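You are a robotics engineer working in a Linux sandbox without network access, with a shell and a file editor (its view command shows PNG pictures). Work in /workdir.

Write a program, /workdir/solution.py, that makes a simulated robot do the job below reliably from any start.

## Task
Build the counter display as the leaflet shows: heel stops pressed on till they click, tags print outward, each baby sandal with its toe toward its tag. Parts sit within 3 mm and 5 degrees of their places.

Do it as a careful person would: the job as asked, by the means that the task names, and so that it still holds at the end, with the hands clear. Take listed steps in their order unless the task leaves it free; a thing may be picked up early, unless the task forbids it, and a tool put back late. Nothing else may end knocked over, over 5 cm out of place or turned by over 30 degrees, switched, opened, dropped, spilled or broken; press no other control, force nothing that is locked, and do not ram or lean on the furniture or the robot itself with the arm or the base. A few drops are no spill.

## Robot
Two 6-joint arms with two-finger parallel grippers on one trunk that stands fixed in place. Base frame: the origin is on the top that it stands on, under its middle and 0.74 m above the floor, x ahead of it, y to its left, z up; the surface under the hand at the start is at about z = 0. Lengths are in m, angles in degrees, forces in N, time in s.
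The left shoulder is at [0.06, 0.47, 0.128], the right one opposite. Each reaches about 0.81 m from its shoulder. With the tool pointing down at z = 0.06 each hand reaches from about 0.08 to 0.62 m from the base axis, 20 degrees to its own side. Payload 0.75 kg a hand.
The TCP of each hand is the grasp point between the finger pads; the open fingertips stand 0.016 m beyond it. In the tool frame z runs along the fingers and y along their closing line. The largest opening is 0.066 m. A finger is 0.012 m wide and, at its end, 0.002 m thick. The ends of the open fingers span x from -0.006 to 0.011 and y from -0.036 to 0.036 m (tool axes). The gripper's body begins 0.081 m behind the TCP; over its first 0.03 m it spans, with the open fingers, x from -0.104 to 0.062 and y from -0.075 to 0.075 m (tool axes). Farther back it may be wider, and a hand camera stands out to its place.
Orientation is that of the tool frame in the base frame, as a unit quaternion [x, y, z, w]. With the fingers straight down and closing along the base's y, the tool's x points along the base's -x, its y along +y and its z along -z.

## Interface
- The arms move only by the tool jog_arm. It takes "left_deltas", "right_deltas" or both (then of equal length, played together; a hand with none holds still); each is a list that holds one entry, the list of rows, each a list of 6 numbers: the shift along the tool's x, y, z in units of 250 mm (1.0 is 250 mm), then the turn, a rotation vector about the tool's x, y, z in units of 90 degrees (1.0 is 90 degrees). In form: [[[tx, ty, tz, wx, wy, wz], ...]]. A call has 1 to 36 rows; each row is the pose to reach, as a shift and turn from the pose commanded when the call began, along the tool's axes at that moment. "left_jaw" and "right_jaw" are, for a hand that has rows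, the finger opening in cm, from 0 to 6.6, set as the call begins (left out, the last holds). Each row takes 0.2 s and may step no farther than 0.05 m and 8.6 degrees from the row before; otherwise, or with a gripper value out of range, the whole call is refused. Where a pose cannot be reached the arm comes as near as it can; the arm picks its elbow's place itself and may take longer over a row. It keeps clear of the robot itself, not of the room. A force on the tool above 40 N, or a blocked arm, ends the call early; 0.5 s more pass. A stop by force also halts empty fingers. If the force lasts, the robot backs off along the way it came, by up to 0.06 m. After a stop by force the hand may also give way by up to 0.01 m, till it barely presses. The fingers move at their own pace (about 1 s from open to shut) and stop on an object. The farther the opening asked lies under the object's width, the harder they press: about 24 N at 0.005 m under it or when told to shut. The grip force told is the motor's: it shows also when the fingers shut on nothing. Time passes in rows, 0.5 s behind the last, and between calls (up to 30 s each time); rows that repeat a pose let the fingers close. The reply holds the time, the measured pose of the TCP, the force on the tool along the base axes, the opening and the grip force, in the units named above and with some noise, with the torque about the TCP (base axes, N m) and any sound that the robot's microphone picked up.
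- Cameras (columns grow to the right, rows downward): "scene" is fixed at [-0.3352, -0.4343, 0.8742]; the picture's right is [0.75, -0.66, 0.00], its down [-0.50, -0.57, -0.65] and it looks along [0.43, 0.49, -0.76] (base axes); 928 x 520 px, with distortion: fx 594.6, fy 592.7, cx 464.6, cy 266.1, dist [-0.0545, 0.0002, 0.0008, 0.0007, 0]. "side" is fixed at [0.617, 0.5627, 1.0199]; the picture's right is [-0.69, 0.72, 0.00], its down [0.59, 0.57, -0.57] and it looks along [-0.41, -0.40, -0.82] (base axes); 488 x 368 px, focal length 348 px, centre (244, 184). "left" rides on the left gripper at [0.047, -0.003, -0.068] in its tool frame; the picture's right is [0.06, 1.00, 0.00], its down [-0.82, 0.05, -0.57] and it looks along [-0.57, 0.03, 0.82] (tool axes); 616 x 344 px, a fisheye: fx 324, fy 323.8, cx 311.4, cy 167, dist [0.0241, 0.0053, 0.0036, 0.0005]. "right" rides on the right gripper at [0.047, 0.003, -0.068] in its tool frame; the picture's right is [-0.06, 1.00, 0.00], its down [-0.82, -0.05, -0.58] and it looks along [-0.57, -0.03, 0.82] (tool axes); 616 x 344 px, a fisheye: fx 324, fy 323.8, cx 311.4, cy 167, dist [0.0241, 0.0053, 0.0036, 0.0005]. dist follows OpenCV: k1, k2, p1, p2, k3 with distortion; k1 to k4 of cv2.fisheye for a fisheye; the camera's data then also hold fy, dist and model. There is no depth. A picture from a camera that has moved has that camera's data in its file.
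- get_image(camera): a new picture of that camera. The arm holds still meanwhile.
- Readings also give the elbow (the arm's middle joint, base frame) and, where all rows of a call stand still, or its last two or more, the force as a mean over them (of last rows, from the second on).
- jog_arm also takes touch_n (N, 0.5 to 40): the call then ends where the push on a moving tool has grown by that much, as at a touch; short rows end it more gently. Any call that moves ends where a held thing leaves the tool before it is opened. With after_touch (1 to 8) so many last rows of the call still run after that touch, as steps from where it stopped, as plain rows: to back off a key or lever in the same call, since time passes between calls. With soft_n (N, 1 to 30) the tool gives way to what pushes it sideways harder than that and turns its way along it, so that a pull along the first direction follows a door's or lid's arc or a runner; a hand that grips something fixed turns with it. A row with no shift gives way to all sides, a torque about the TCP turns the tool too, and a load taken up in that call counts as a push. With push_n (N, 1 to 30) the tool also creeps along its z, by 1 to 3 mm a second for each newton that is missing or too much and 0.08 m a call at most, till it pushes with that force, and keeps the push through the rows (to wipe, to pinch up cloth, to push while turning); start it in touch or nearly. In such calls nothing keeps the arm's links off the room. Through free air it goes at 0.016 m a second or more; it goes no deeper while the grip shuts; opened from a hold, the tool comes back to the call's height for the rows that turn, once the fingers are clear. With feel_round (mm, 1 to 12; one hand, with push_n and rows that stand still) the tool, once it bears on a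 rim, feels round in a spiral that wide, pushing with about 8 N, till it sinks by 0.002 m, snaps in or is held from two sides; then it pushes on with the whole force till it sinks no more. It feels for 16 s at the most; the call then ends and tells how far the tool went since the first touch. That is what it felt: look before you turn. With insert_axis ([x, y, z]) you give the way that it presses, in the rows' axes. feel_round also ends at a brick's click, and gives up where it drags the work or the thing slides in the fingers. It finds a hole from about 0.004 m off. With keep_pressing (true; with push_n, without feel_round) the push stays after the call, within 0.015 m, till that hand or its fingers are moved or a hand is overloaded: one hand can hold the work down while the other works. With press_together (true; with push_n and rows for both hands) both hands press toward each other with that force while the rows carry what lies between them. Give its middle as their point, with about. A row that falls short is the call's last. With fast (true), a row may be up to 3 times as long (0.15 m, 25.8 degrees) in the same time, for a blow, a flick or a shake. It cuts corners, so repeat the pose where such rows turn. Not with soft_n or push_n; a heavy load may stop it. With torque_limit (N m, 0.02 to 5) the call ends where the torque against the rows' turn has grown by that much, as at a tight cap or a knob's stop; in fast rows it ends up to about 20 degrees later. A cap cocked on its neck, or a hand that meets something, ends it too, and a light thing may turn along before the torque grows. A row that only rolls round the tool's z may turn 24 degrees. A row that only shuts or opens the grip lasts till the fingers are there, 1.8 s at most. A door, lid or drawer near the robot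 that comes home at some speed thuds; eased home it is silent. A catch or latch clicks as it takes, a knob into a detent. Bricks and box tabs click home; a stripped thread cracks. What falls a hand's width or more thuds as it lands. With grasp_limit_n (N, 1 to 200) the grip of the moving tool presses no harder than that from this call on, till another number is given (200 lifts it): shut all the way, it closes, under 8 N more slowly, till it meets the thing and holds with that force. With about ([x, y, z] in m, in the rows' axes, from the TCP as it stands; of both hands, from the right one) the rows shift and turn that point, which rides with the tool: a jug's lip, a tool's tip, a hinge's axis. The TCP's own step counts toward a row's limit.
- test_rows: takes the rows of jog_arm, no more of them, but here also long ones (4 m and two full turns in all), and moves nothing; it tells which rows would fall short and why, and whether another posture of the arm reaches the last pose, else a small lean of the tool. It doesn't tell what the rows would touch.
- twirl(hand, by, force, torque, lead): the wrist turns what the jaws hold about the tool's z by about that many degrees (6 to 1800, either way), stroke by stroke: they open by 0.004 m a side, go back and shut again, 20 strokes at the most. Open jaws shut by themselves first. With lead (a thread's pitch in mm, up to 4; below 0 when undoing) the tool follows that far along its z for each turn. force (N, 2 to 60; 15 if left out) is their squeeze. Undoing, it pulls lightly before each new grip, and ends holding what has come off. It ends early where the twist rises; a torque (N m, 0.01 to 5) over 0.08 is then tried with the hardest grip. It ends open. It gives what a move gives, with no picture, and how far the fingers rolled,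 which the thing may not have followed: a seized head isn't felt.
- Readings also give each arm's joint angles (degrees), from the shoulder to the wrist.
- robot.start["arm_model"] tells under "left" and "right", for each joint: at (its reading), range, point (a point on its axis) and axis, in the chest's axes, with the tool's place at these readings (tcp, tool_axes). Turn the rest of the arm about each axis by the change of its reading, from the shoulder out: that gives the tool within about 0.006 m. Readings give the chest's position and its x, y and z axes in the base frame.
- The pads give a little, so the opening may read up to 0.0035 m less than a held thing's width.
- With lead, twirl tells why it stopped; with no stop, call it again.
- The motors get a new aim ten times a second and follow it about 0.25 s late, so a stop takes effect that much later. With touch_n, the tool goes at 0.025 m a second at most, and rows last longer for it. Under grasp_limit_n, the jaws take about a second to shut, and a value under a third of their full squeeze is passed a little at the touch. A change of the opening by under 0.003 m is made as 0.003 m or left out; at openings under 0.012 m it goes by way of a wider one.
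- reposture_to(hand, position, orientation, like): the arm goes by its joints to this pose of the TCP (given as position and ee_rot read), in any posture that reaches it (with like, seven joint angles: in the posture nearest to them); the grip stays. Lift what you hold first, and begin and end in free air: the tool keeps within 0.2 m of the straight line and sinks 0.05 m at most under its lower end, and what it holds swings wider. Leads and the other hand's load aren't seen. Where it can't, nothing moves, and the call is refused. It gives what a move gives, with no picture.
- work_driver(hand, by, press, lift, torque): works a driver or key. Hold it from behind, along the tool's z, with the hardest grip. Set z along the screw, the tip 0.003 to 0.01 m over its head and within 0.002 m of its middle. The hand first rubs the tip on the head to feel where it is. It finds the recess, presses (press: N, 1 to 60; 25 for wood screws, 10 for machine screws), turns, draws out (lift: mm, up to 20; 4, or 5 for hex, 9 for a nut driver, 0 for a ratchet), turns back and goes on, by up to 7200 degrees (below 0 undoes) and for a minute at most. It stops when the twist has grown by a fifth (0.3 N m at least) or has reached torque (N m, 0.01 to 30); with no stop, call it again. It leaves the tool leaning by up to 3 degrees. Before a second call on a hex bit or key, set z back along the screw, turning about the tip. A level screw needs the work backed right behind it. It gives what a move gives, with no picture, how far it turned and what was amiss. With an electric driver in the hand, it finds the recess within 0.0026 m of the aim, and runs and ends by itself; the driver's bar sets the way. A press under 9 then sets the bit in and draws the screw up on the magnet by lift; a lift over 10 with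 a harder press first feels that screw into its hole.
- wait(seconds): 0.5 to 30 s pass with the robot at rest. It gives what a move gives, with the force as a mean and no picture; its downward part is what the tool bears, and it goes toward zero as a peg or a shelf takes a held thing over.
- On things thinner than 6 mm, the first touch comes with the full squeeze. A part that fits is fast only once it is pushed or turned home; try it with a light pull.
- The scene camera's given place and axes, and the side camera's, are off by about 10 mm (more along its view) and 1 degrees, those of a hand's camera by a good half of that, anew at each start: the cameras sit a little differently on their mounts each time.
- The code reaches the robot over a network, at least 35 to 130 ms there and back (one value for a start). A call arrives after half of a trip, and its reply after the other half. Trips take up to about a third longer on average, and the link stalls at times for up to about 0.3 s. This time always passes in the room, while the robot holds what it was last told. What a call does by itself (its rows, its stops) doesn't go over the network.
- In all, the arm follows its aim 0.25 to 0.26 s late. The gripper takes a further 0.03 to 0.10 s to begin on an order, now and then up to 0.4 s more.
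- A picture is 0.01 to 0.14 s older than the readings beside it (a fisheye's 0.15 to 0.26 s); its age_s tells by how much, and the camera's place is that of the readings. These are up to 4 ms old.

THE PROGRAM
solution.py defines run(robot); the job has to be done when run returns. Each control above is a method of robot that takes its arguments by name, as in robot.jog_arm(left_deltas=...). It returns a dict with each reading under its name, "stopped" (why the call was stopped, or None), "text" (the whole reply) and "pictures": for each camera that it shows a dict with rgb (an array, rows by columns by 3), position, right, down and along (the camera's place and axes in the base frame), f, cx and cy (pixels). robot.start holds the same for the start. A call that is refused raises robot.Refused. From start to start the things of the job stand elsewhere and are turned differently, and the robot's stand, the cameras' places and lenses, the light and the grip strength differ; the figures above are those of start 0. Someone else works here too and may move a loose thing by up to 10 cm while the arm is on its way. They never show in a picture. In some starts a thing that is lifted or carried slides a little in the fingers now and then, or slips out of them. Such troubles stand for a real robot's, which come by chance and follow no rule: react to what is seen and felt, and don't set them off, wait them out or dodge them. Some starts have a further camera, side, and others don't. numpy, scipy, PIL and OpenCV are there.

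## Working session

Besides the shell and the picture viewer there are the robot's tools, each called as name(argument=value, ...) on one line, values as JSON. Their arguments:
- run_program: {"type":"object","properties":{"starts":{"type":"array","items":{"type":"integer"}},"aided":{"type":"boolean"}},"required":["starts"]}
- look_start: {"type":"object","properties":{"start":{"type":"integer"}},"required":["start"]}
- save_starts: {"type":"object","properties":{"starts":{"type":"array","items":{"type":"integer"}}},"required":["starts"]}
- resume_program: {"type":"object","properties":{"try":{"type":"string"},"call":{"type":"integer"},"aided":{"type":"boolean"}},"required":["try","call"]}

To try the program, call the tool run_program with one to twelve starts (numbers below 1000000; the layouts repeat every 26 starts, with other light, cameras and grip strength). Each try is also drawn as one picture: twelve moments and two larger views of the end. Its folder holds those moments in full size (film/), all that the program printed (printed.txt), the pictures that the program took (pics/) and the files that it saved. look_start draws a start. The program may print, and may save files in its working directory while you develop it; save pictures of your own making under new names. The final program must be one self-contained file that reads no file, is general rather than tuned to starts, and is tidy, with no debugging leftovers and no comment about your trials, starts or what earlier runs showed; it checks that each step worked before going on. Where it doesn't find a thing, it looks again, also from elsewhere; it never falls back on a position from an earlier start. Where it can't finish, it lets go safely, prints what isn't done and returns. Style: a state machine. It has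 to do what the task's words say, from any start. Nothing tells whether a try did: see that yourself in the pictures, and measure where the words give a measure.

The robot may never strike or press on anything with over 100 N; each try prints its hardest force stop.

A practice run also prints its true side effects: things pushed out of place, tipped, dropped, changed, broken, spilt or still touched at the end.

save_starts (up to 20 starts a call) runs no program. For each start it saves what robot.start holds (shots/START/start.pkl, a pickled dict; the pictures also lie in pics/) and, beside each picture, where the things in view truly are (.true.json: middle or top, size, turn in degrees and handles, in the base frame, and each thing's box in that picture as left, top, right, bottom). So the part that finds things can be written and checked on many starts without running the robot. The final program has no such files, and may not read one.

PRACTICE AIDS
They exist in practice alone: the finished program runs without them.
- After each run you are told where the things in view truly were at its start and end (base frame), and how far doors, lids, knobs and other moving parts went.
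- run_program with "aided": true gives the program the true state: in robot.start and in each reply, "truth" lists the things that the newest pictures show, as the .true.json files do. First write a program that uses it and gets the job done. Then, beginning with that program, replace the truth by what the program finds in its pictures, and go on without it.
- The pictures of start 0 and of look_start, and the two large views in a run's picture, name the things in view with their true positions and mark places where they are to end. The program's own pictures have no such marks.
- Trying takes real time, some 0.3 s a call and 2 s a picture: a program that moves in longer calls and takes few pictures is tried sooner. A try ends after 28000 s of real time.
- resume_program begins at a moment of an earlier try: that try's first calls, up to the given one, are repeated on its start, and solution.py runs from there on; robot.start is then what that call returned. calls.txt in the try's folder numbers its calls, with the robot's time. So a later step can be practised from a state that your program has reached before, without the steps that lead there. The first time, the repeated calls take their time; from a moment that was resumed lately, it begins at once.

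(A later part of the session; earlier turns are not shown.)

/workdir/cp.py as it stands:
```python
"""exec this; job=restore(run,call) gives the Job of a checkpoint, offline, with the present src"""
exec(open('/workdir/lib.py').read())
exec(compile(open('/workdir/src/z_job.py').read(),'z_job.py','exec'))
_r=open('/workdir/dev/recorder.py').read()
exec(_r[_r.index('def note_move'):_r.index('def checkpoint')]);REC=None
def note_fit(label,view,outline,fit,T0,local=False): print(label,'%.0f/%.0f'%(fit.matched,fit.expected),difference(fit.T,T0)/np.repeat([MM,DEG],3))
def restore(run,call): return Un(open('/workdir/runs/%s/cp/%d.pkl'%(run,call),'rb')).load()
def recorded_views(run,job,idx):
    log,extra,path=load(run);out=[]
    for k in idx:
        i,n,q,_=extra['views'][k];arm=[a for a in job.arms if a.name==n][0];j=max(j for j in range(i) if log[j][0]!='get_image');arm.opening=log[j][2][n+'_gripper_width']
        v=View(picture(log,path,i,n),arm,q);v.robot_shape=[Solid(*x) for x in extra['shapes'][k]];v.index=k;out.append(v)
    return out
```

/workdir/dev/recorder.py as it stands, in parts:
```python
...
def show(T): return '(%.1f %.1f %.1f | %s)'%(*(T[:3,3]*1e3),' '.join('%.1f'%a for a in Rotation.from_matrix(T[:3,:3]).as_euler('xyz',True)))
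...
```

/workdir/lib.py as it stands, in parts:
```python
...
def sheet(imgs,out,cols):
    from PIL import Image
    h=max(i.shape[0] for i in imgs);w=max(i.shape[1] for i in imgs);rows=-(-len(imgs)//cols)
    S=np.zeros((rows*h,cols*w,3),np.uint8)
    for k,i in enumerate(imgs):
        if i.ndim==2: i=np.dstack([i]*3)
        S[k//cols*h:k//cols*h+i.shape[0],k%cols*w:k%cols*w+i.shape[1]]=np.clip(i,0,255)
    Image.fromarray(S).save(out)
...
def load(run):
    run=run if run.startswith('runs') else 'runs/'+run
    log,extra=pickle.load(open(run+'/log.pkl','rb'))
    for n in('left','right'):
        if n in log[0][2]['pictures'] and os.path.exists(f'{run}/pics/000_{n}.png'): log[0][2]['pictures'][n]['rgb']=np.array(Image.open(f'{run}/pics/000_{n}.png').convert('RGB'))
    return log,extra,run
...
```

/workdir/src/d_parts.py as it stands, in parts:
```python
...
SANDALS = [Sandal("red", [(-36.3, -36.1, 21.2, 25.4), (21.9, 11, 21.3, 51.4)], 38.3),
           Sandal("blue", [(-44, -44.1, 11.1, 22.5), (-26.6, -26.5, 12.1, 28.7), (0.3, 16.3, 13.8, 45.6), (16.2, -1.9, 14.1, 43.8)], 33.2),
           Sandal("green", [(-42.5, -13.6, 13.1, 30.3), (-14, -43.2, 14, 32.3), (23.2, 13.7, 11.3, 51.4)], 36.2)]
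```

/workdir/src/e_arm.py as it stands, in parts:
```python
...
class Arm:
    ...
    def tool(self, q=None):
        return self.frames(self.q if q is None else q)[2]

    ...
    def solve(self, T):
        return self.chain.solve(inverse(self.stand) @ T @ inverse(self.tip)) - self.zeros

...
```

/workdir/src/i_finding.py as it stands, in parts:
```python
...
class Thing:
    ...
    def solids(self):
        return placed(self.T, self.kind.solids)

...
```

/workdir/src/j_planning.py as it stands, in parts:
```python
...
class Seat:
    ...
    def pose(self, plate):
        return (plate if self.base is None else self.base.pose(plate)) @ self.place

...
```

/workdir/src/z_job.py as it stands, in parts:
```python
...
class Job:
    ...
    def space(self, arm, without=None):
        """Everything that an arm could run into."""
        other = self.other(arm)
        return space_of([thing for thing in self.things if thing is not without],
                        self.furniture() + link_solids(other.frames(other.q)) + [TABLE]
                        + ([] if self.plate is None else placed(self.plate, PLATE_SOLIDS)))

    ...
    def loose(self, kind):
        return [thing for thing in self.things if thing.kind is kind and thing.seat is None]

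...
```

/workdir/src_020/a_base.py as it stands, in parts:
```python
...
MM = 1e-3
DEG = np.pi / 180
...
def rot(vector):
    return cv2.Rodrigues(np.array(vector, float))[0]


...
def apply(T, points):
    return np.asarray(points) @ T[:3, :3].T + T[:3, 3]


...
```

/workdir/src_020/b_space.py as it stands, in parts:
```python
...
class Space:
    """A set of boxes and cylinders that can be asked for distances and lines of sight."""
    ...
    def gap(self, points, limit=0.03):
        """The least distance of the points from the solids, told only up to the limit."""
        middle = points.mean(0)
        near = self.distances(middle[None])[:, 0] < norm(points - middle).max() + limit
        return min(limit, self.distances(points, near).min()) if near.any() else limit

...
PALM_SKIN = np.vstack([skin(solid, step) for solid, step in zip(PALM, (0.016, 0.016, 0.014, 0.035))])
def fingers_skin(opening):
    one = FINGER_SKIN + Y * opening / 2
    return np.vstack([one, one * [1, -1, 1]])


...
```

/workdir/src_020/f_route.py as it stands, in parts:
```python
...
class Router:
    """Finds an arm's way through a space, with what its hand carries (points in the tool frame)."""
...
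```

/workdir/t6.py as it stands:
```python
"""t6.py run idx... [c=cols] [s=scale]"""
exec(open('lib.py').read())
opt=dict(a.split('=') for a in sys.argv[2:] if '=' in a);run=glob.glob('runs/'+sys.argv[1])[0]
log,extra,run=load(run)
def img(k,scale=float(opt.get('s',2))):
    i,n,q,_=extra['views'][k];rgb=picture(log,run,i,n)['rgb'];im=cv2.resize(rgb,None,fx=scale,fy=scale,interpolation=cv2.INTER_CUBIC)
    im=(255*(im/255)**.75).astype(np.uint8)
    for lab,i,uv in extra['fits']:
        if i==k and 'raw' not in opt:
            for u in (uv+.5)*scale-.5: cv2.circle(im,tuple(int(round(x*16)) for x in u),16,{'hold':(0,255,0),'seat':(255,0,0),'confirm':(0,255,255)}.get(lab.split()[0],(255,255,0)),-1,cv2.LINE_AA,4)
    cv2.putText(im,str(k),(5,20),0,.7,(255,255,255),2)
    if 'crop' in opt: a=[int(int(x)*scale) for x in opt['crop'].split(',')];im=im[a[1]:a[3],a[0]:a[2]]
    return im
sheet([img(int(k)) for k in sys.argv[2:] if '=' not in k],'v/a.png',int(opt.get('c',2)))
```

View /workdir/v/a.png

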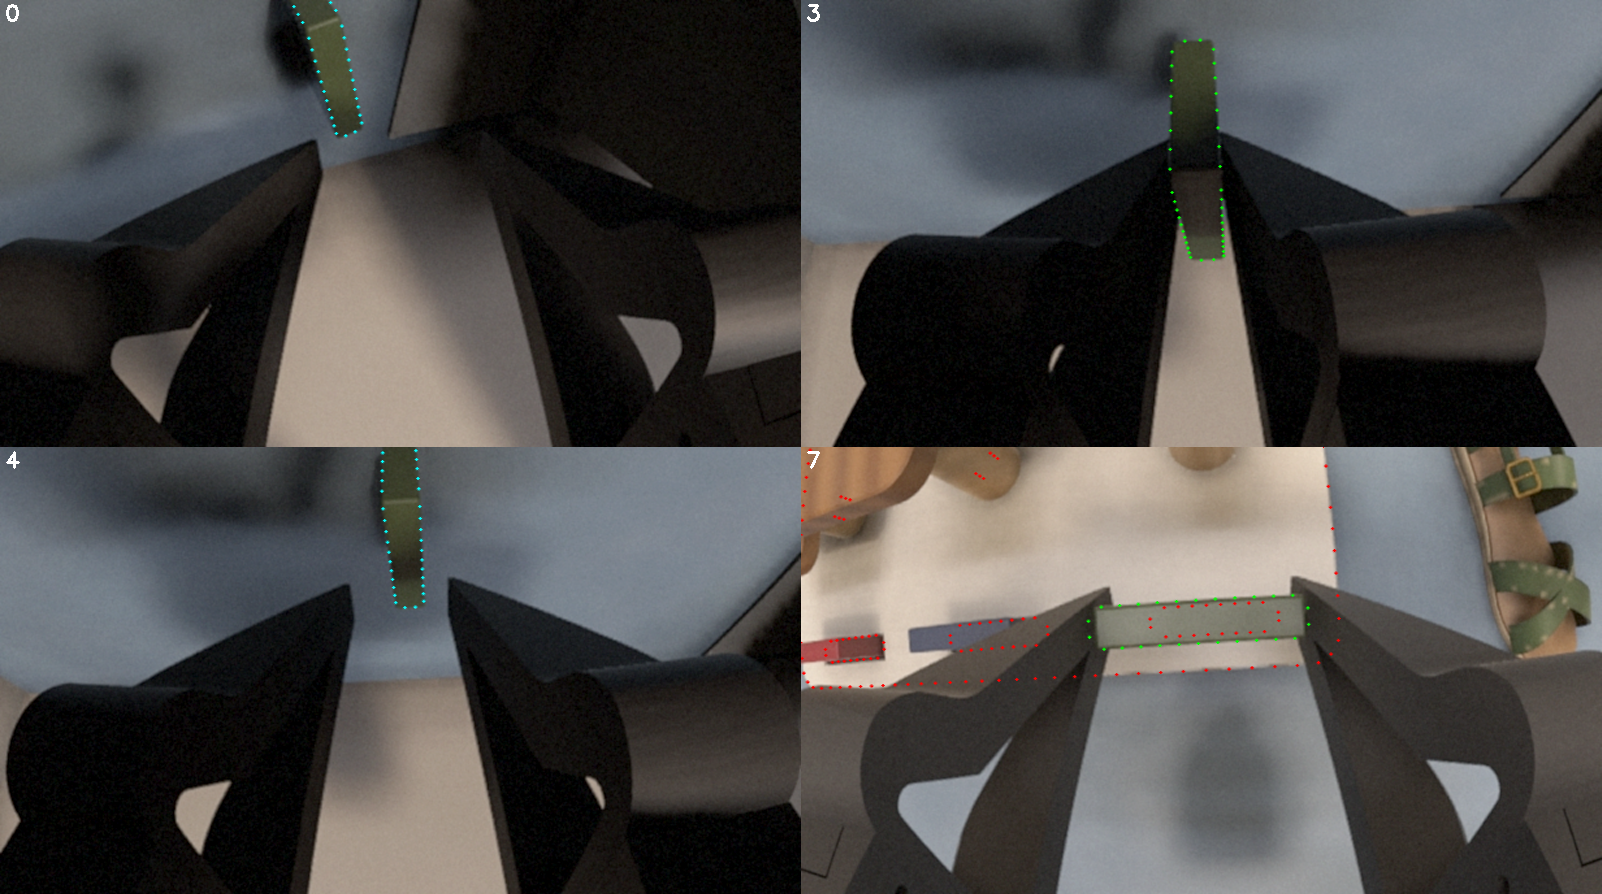

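```bash
cd /workdir && python3 t6.py 021_start108 11 12 13 22 23 33 s=1.3; awk '$1>=688 && $1<=735' runs/021_start108/notes.txt | cut -c1-120 | grep -v still | head -50
```

```text
690 t1098   hold + 18 v10 16/51 [ 0.3  0.1 -0.4 -0.  -0.  -0. ]
694 t1109   hold + 14 v11 22/51 [ 0.9 -0.1 -0.8  0.1  2.6  0.1]
694 t1109   seat v11 0/0 [0. 0. 0. 0. 0. 0.]
696 t1112    miss [-0.3  0.3] h 17.3 [  0.2 -12.6  -7.9   1.    5.4  -0.1]
697 t1113    sink 16.3 -> -1.0 [2.2, 7.2, 5.2]
697 t1113   set [ 0.4  0.5  0.   0.1 -0.3 -0.3] [2.2, 7.2, 5.2] 21.0
701 t1118   seat v12 13/13 [ 0.4  4.2  1.   0.  -0.   0.4]
701 t1118   verify red sandal v12 38/47 [-2.6 -0.2 -1.3  0.7 -0.8 -0.6]
701 t1118 MOVE red sandal (314.3 85.7 71.7 | 0.7 -0.8 -0.2) -> red sandal in the left column left tilt 1 0 open 49 cost 
705 t1128   confirm v13 7/75 [ 1.5  3.   0.7 -0.1  0.2  1.9]
705 t1128 TROUBLE the red sandal is not where it was
711 t1136 at seat red sandal in the left column None
711 t1136 found []
727 t1165   plate v19 58/63 [ 1.4 -0.4  0.1 -0.   0.   0.4]
727 t1165 at seat red sandal in the left column (315.4 72.3 71.7 | -1.5 0.1 -12.2)
727 t1165 MOVE red sandal (315.4 72.3 71.7 | -1.5 0.1 -12.2) -> red sandal in the left column left tilt 10 10 open 49 co
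730 t1171   confirm v20 40/58 [ 0.4 -0.   0.1  0.2 -0.   1. ]
731 t1173   down 65 [-0.1 -0.3  3.3] 2.7
732 t1174   down 56 [1.  0.6 0.8] 2.9
733 t1176   down 6 [0.8 0.8 0.3] 1.8
734 t1177   down 0 [-0.1 -0.6 -0.1] 2.6
735 t1178   grip 0.0334 22.9 [ 0.2 -0.1 -0.6]
```

View /workdir/v/a.png

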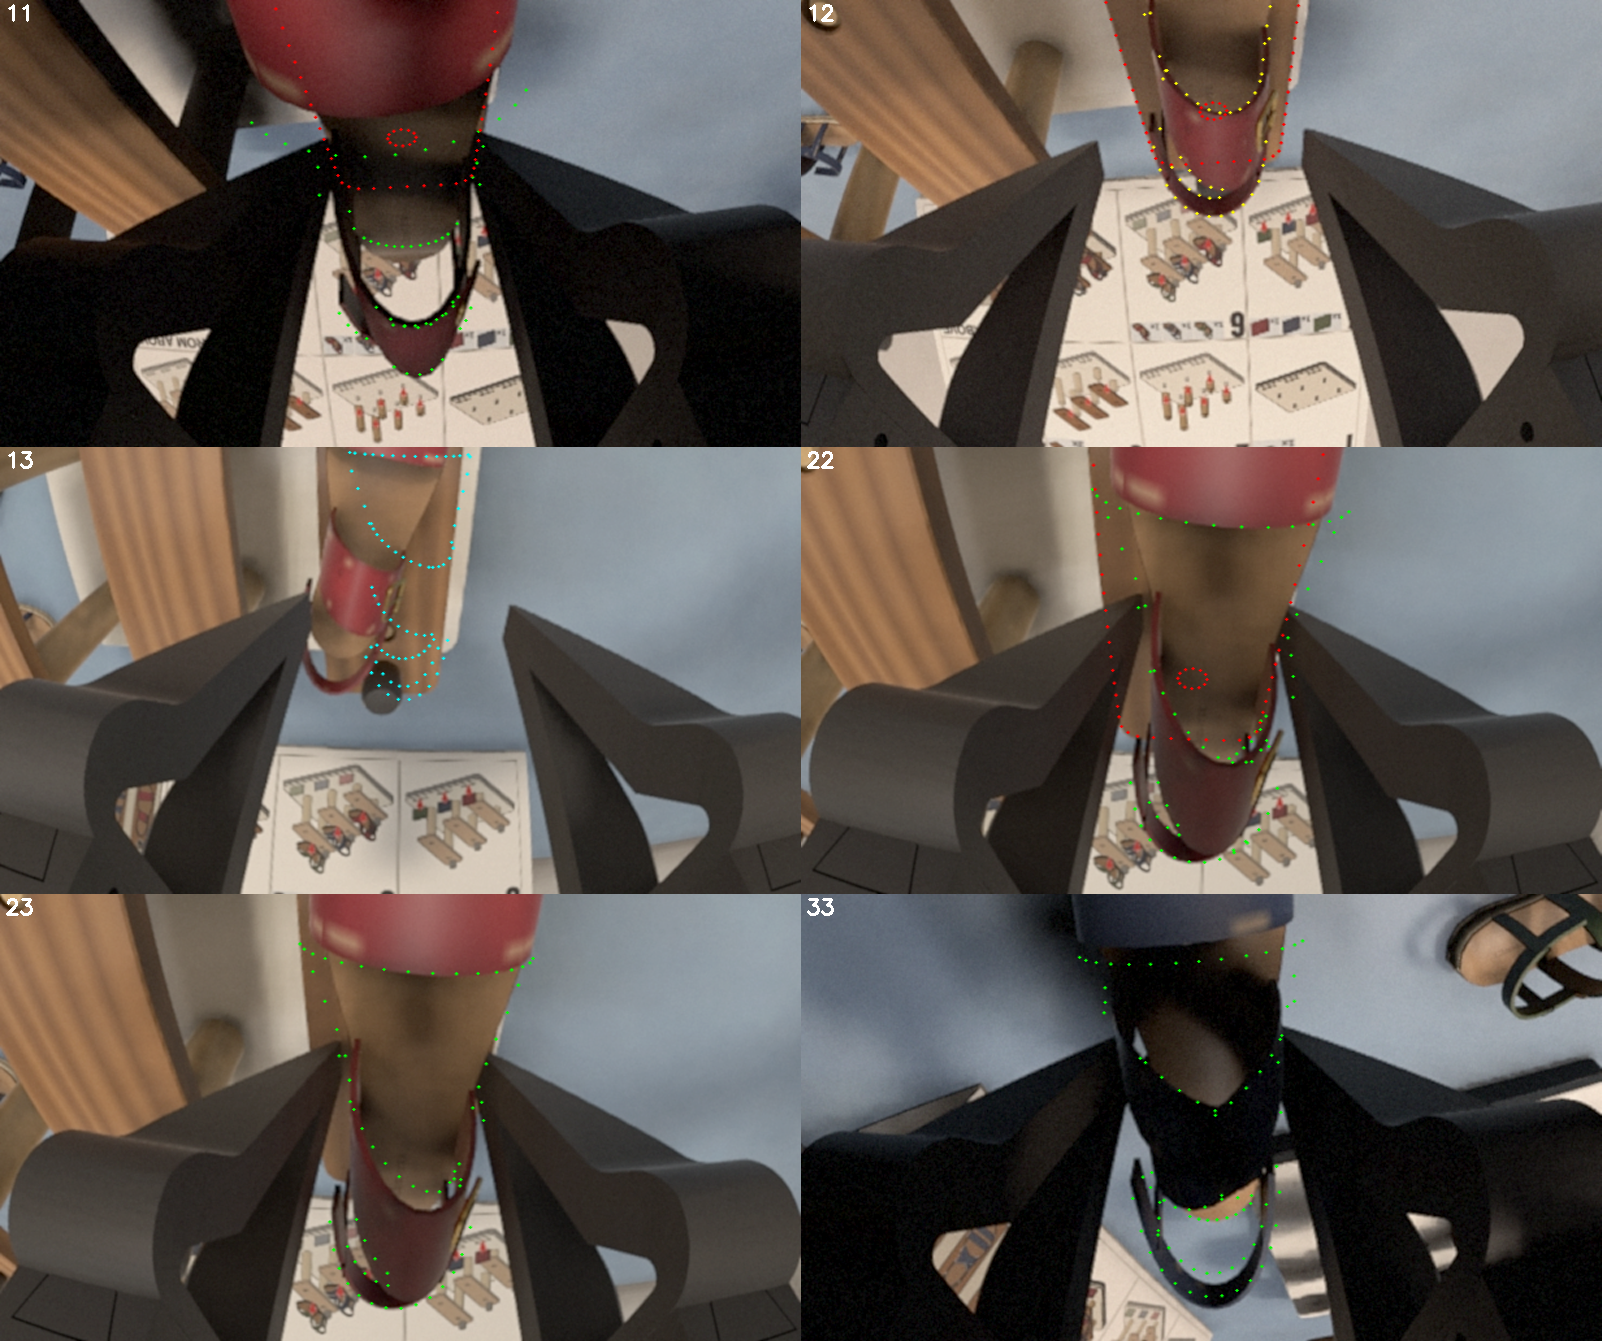

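```bash
cd /workdir && cat > t21.py <<'EOF'
exec(open('cp.py').read())
job=restore('021_start108',701);log,extra,path=load('021_start108');arm=job.arms[1];t=job.loose(SANDALS[0])[0];S=Space(t.solids());rest=job.space(arm,t)
def gaps(q):
    T=arm.tool(q);return 'tips %.0f palm %.0f others %.0f'%(S.gap(apply(T,fingers_skin(arm.opening)),.1)/MM,S.gap(apply(T,PALM_SKIN),.1)/MM,Router(arm,rest,arm.opening).gap(q)/MM)
print(arm.q/DEG,arm.aim/DEG,gaps(arm.q))
for i in range(701-621-6,701-621+4):
    n,k,r=log[i];print(i+621,n,list(k),r.get('right_position'),r.get('right_force'),r.get('right_joint angles'),r.get('left_position'))
n,k,r=log[701-621+1];T0=arm.chain.tool(arm.aim)
for row in k['right_deltas'][0]:
    row=np.array(row);q=arm.chain.solve(T0@pose(row[:3]*.25,rot(row[3:]*np.pi/2)));print(q/DEG,show(arm.tool(q)),gaps(q))
V=recorded_views('021_start108',job,[7,33,9,32,42])
ims=[cv2.resize(V[0].rgb[0:170,480:616],None,fx=5,fy=5,interpolation=cv2.INTER_CUBIC),cv2.resize(V[1].rgb[0:120,480:616],None,fx=5,fy=5,interpolation=cv2.INTER_CUBIC)]
sheet([255*(i.clip(0,255)/255)**.7 for i in ims],'v/a.png',2)
EOF
python3 t21.py
```

```text
[ 72.03  59.33  14.51 -24.21  96.19  74.02] [ 71.96  55.5   21.77 -23.67  92.68  75.47] tips 5 palm 69 others 34
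695 jog_arm ['right_deltas'] [0.3236, 0.0787, 0.1091] [5.5, 18.5, 0.7] [72.0, 49.9, 0.0, 37.8, -24.2, 81.8, 80.9] [0.3324, 0.4197, 0.2837]
696 jog_arm ['right_deltas'] [0.3243, 0.0794, 0.1031] [-3.8, -12.1, -2.2] [72.0, 51.2, 0.0, 36.4, -24.2, 82.6, 81.1] [0.3324, 0.4197, 0.2837]
697 jog_arm ['right_deltas'] [0.3245, 0.0784, 0.0857] [2.2, 7.2, 5.2] [72.0, 52.6, 0.0, 36.9, -24.6, 82.1, 81.5] [0.3324, 0.4197, 0.2837]
698 jog_arm ['right_deltas', 'grasp_limit_n', 'right_jaw'] [0.3244, 0.078, 0.0852] [-2.4, -8.6, -0.1] [72.0, 52.6, 0.0, 37.0, -24.4, 82.2, 81.3] [0.3324, 0.4197, 0.2837]
699 jog_arm ['right_deltas'] [0.3245, 0.0816, 0.1333] [-1.3, -4.1, 0.3] [72.0, 59.3, 0.0, 14.6, -24.2, 96.2, 74.0] [0.3324, 0.4197, 0.2837]
700 wait ['seconds'] [0.3245, 0.0816, 0.1334] [-1.5, -3.8, -0.3] [72.0, 59.3, 0.0, 14.5, -24.2, 96.2, 74.0] [0.3324, 0.4197, 0.2837]
701 get_image ['camera'] None None None None
702 jog_arm ['right_deltas', 'right_jaw'] [0.3296, -0.4054, 0.2845] [0.1, 0.6, 2.4] [9.4, -15.4, 0.0, 95.8, 5.7, 98.7, 4.8] [0.3324, 0.4197, 0.2837]
703 jog_arm ['left_deltas', 'left_jaw'] [0.3297, -0.4056, 0.2837] [-1.3, 0.3, 1.9] [9.3, -15.3, 0.0, 95.9, 5.7, 98.7, 4.7] [0.3268, 0.0898, 0.1697]
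704 wait ['seconds'] [0.3297, -0.4056, 0.2835] [0.1, 0.2, 2.4] [9.3, -15.3, 0.0, 95.9, 5.7, 98.7, 4.7] [0.3269, 0.0896, 0.1697]
[ 71.96  57.57  21.77 -23.67  92.68  75.47] (322.0 82.8 119.2 | -178.21 29.19 -179.28) tips 3 palm 52 others 24
[ 68.29  53.04  26.02 -21.96  93.38  71.32] (348.1 56.5 139.8 | -176.25 27.27 -178.37) tips -1 palm 59 others 16
[ 64.62  48.52  30.27 -20.25  94.08  67.16] (371.2 27.6 159.8 | -174.61 25.24 -177.57) tips 28 palm 72 others 22
[ 60.95  43.99  34.52 -18.55  94.77  63.01] (390.9 -3.5 179.0 | -173.29 23.13 -176.88) tips 64 palm 100 others 33
[ 57.27  39.46  38.77 -16.84  95.47  58.86] (407.1 -36.3 197.4 | -172.26 20.99 -176.26) tips 100 palm 100 others 23
[ 53.6   34.93  43.02 -15.14  96.17  54.71] (419.6 -70.4 214.7 | -171.53 18.83 -175.71) tips 100 palm 100 others 38
[ 49.93  30.4   47.27 -13.43  96.87  50.56] (428.2 -105.4 231.0 | -171.07 16.68 -175.20) tips 100 palm 100 others 48
[ 46.26  25.88  51.52 -11.73  97.57  46.41] (433.0 -140.7 246.0 | -170.88 14.58 -174.70) tips 100 palm 100 others 60
[ 42.59  21.35  55.77 -10.02  98.26  42.26] (433.9 -175.9 259.7 | -170.94 12.54 -174.21) tips 100 palm 100 others 60
[38.91 16.82 60.03 -8.32 98.96 38.1 ] (431.1 -210.5 271.9 | -171.23 10.59 -173.70) tips 100 palm 100 others 60
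[35.24 12.29 64.28 -6.61 99.66 33.95] (424.7 -244.0 282.7 | -171.74 8.76 -173.17) tips 100 palm 100 others 60
[ 31.57   7.76  68.53  -4.91 100.36  29.8 ] (415.0 -276.0 291.9 | -172.45 7.06 -172.59) tips 100 palm 100 others 60
[ 27.9    3.23  72.78  -3.2  101.06  25.65] (402.1 -306.1 299.5 | -173.36 5.52 -171.96) tips 100 palm 100 others 60
[ 24.22  -1.29  77.03  -1.49 101.76  21.5 ] (386.5 -334.1 305.4 | -174.43 4.16 -171.28) tips 100 palm 100 others 60
[ 20.55  -5.82  81.28   0.21 102.45  17.35] (368.4 -359.4 309.6 | -175.65 2.99 -170.54) tips 100 palm 100 others 60
[ 16.88 -10.35  85.53   1.92 103.15  13.2 ] (348.3 -382.0 312.1 | -177.00 2.03 -169.74) tips 100 palm 100 others 60
[ 13.21 -14.88  89.78   3.62 103.85   9.05] (326.6 -401.6 312.8 | -178.46 1.30 -168.89) tips 100 palm 100 others 60
[  9.54 -19.41  94.03   5.33 104.55   4.89] (303.7 -418.1 311.8 | -179.99 0.80 -167.99) tips 100 palm 100 others 60
[  9.54 -18.61  94.03   5.33 104.55   4.89] (306.2 -417.7 308.3 | 180.00 0.00 -168.00) tips 100 palm 100 others 60
[  9.66 -14.48  95.81   5.32  98.64   4.98] (333.9 -411.8 280.0 | 180.00 0.00 -168.00) tips 100 palm 100 others 60
[  9.66 -14.48  95.81   5.32  98.64   4.98] (333.9 -411.8 280.0 | 180.00 0.00 -168.00) tips 100 palm 100 others 60
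[  9.66 -14.48  95.81   5.32  98.64   4.98] (333.9 -411.8 280.0 | 180.00 0.00 -168.00) tips 100 palm 100 others 60
```

View /workdir/v/a.png

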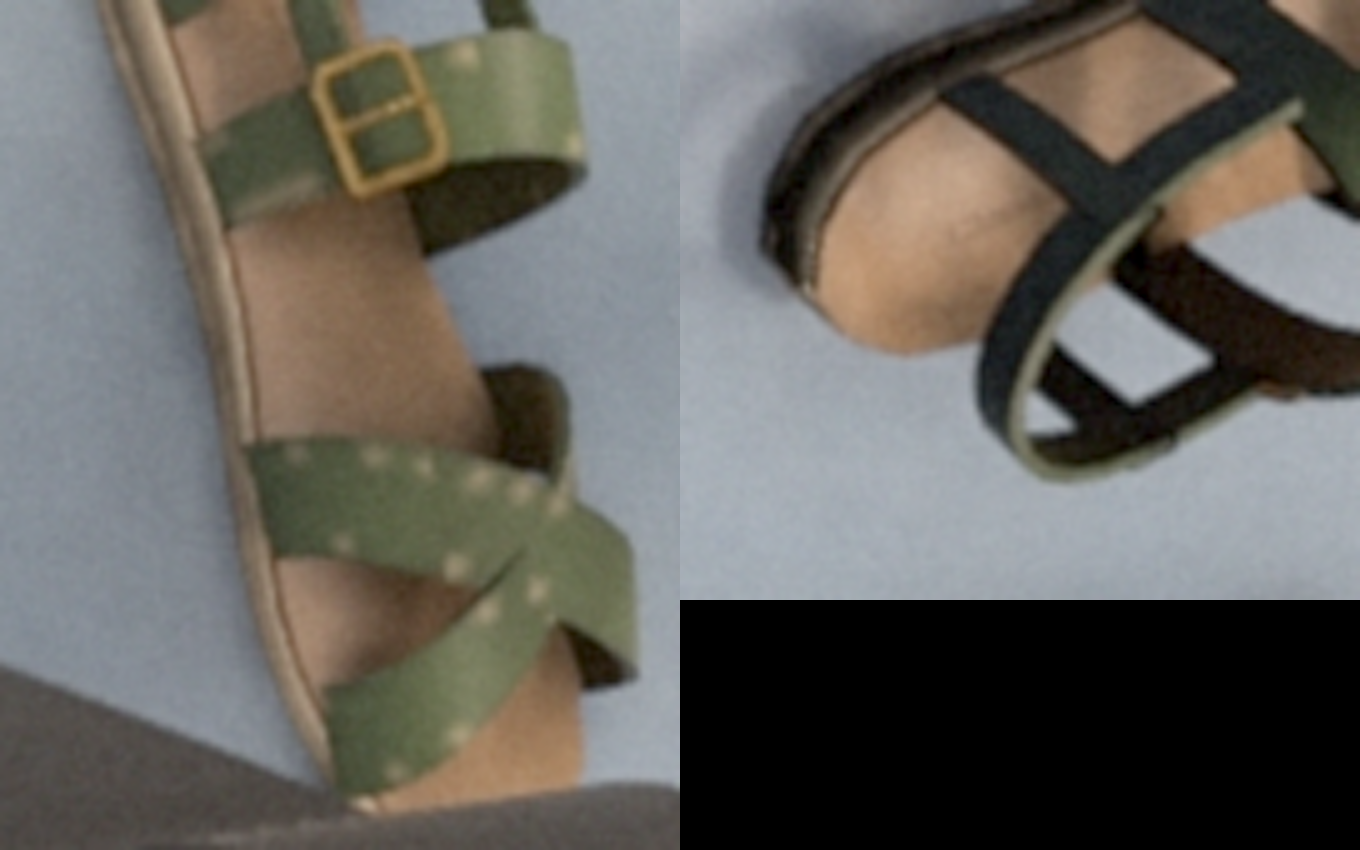

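```bash
cd /workdir && wc -l src/*.py && ls runs | tail -20
```

```text
   155 src/a_base.py
   128 src/b_space.py
   241 src/c_view.py
   266 src/d_parts.py
   206 src/e_arm.py
    97 src/f_route.py
   155 src/g_calibration.py
    96 src/h_room.py
   181 src/i_finding.py
   219 src/j_planning.py
   536 src/z_job.py
  2280 total
010_start4
010_start9
011_start30
011_start56
012_start12
012_start21
013_start21
014_start21
015_start21
016_start0
016_start21
017_start21
018_start21
019_start5
019_start6
020_start108
020_start110
020_start111
020_start113
021_start108
```

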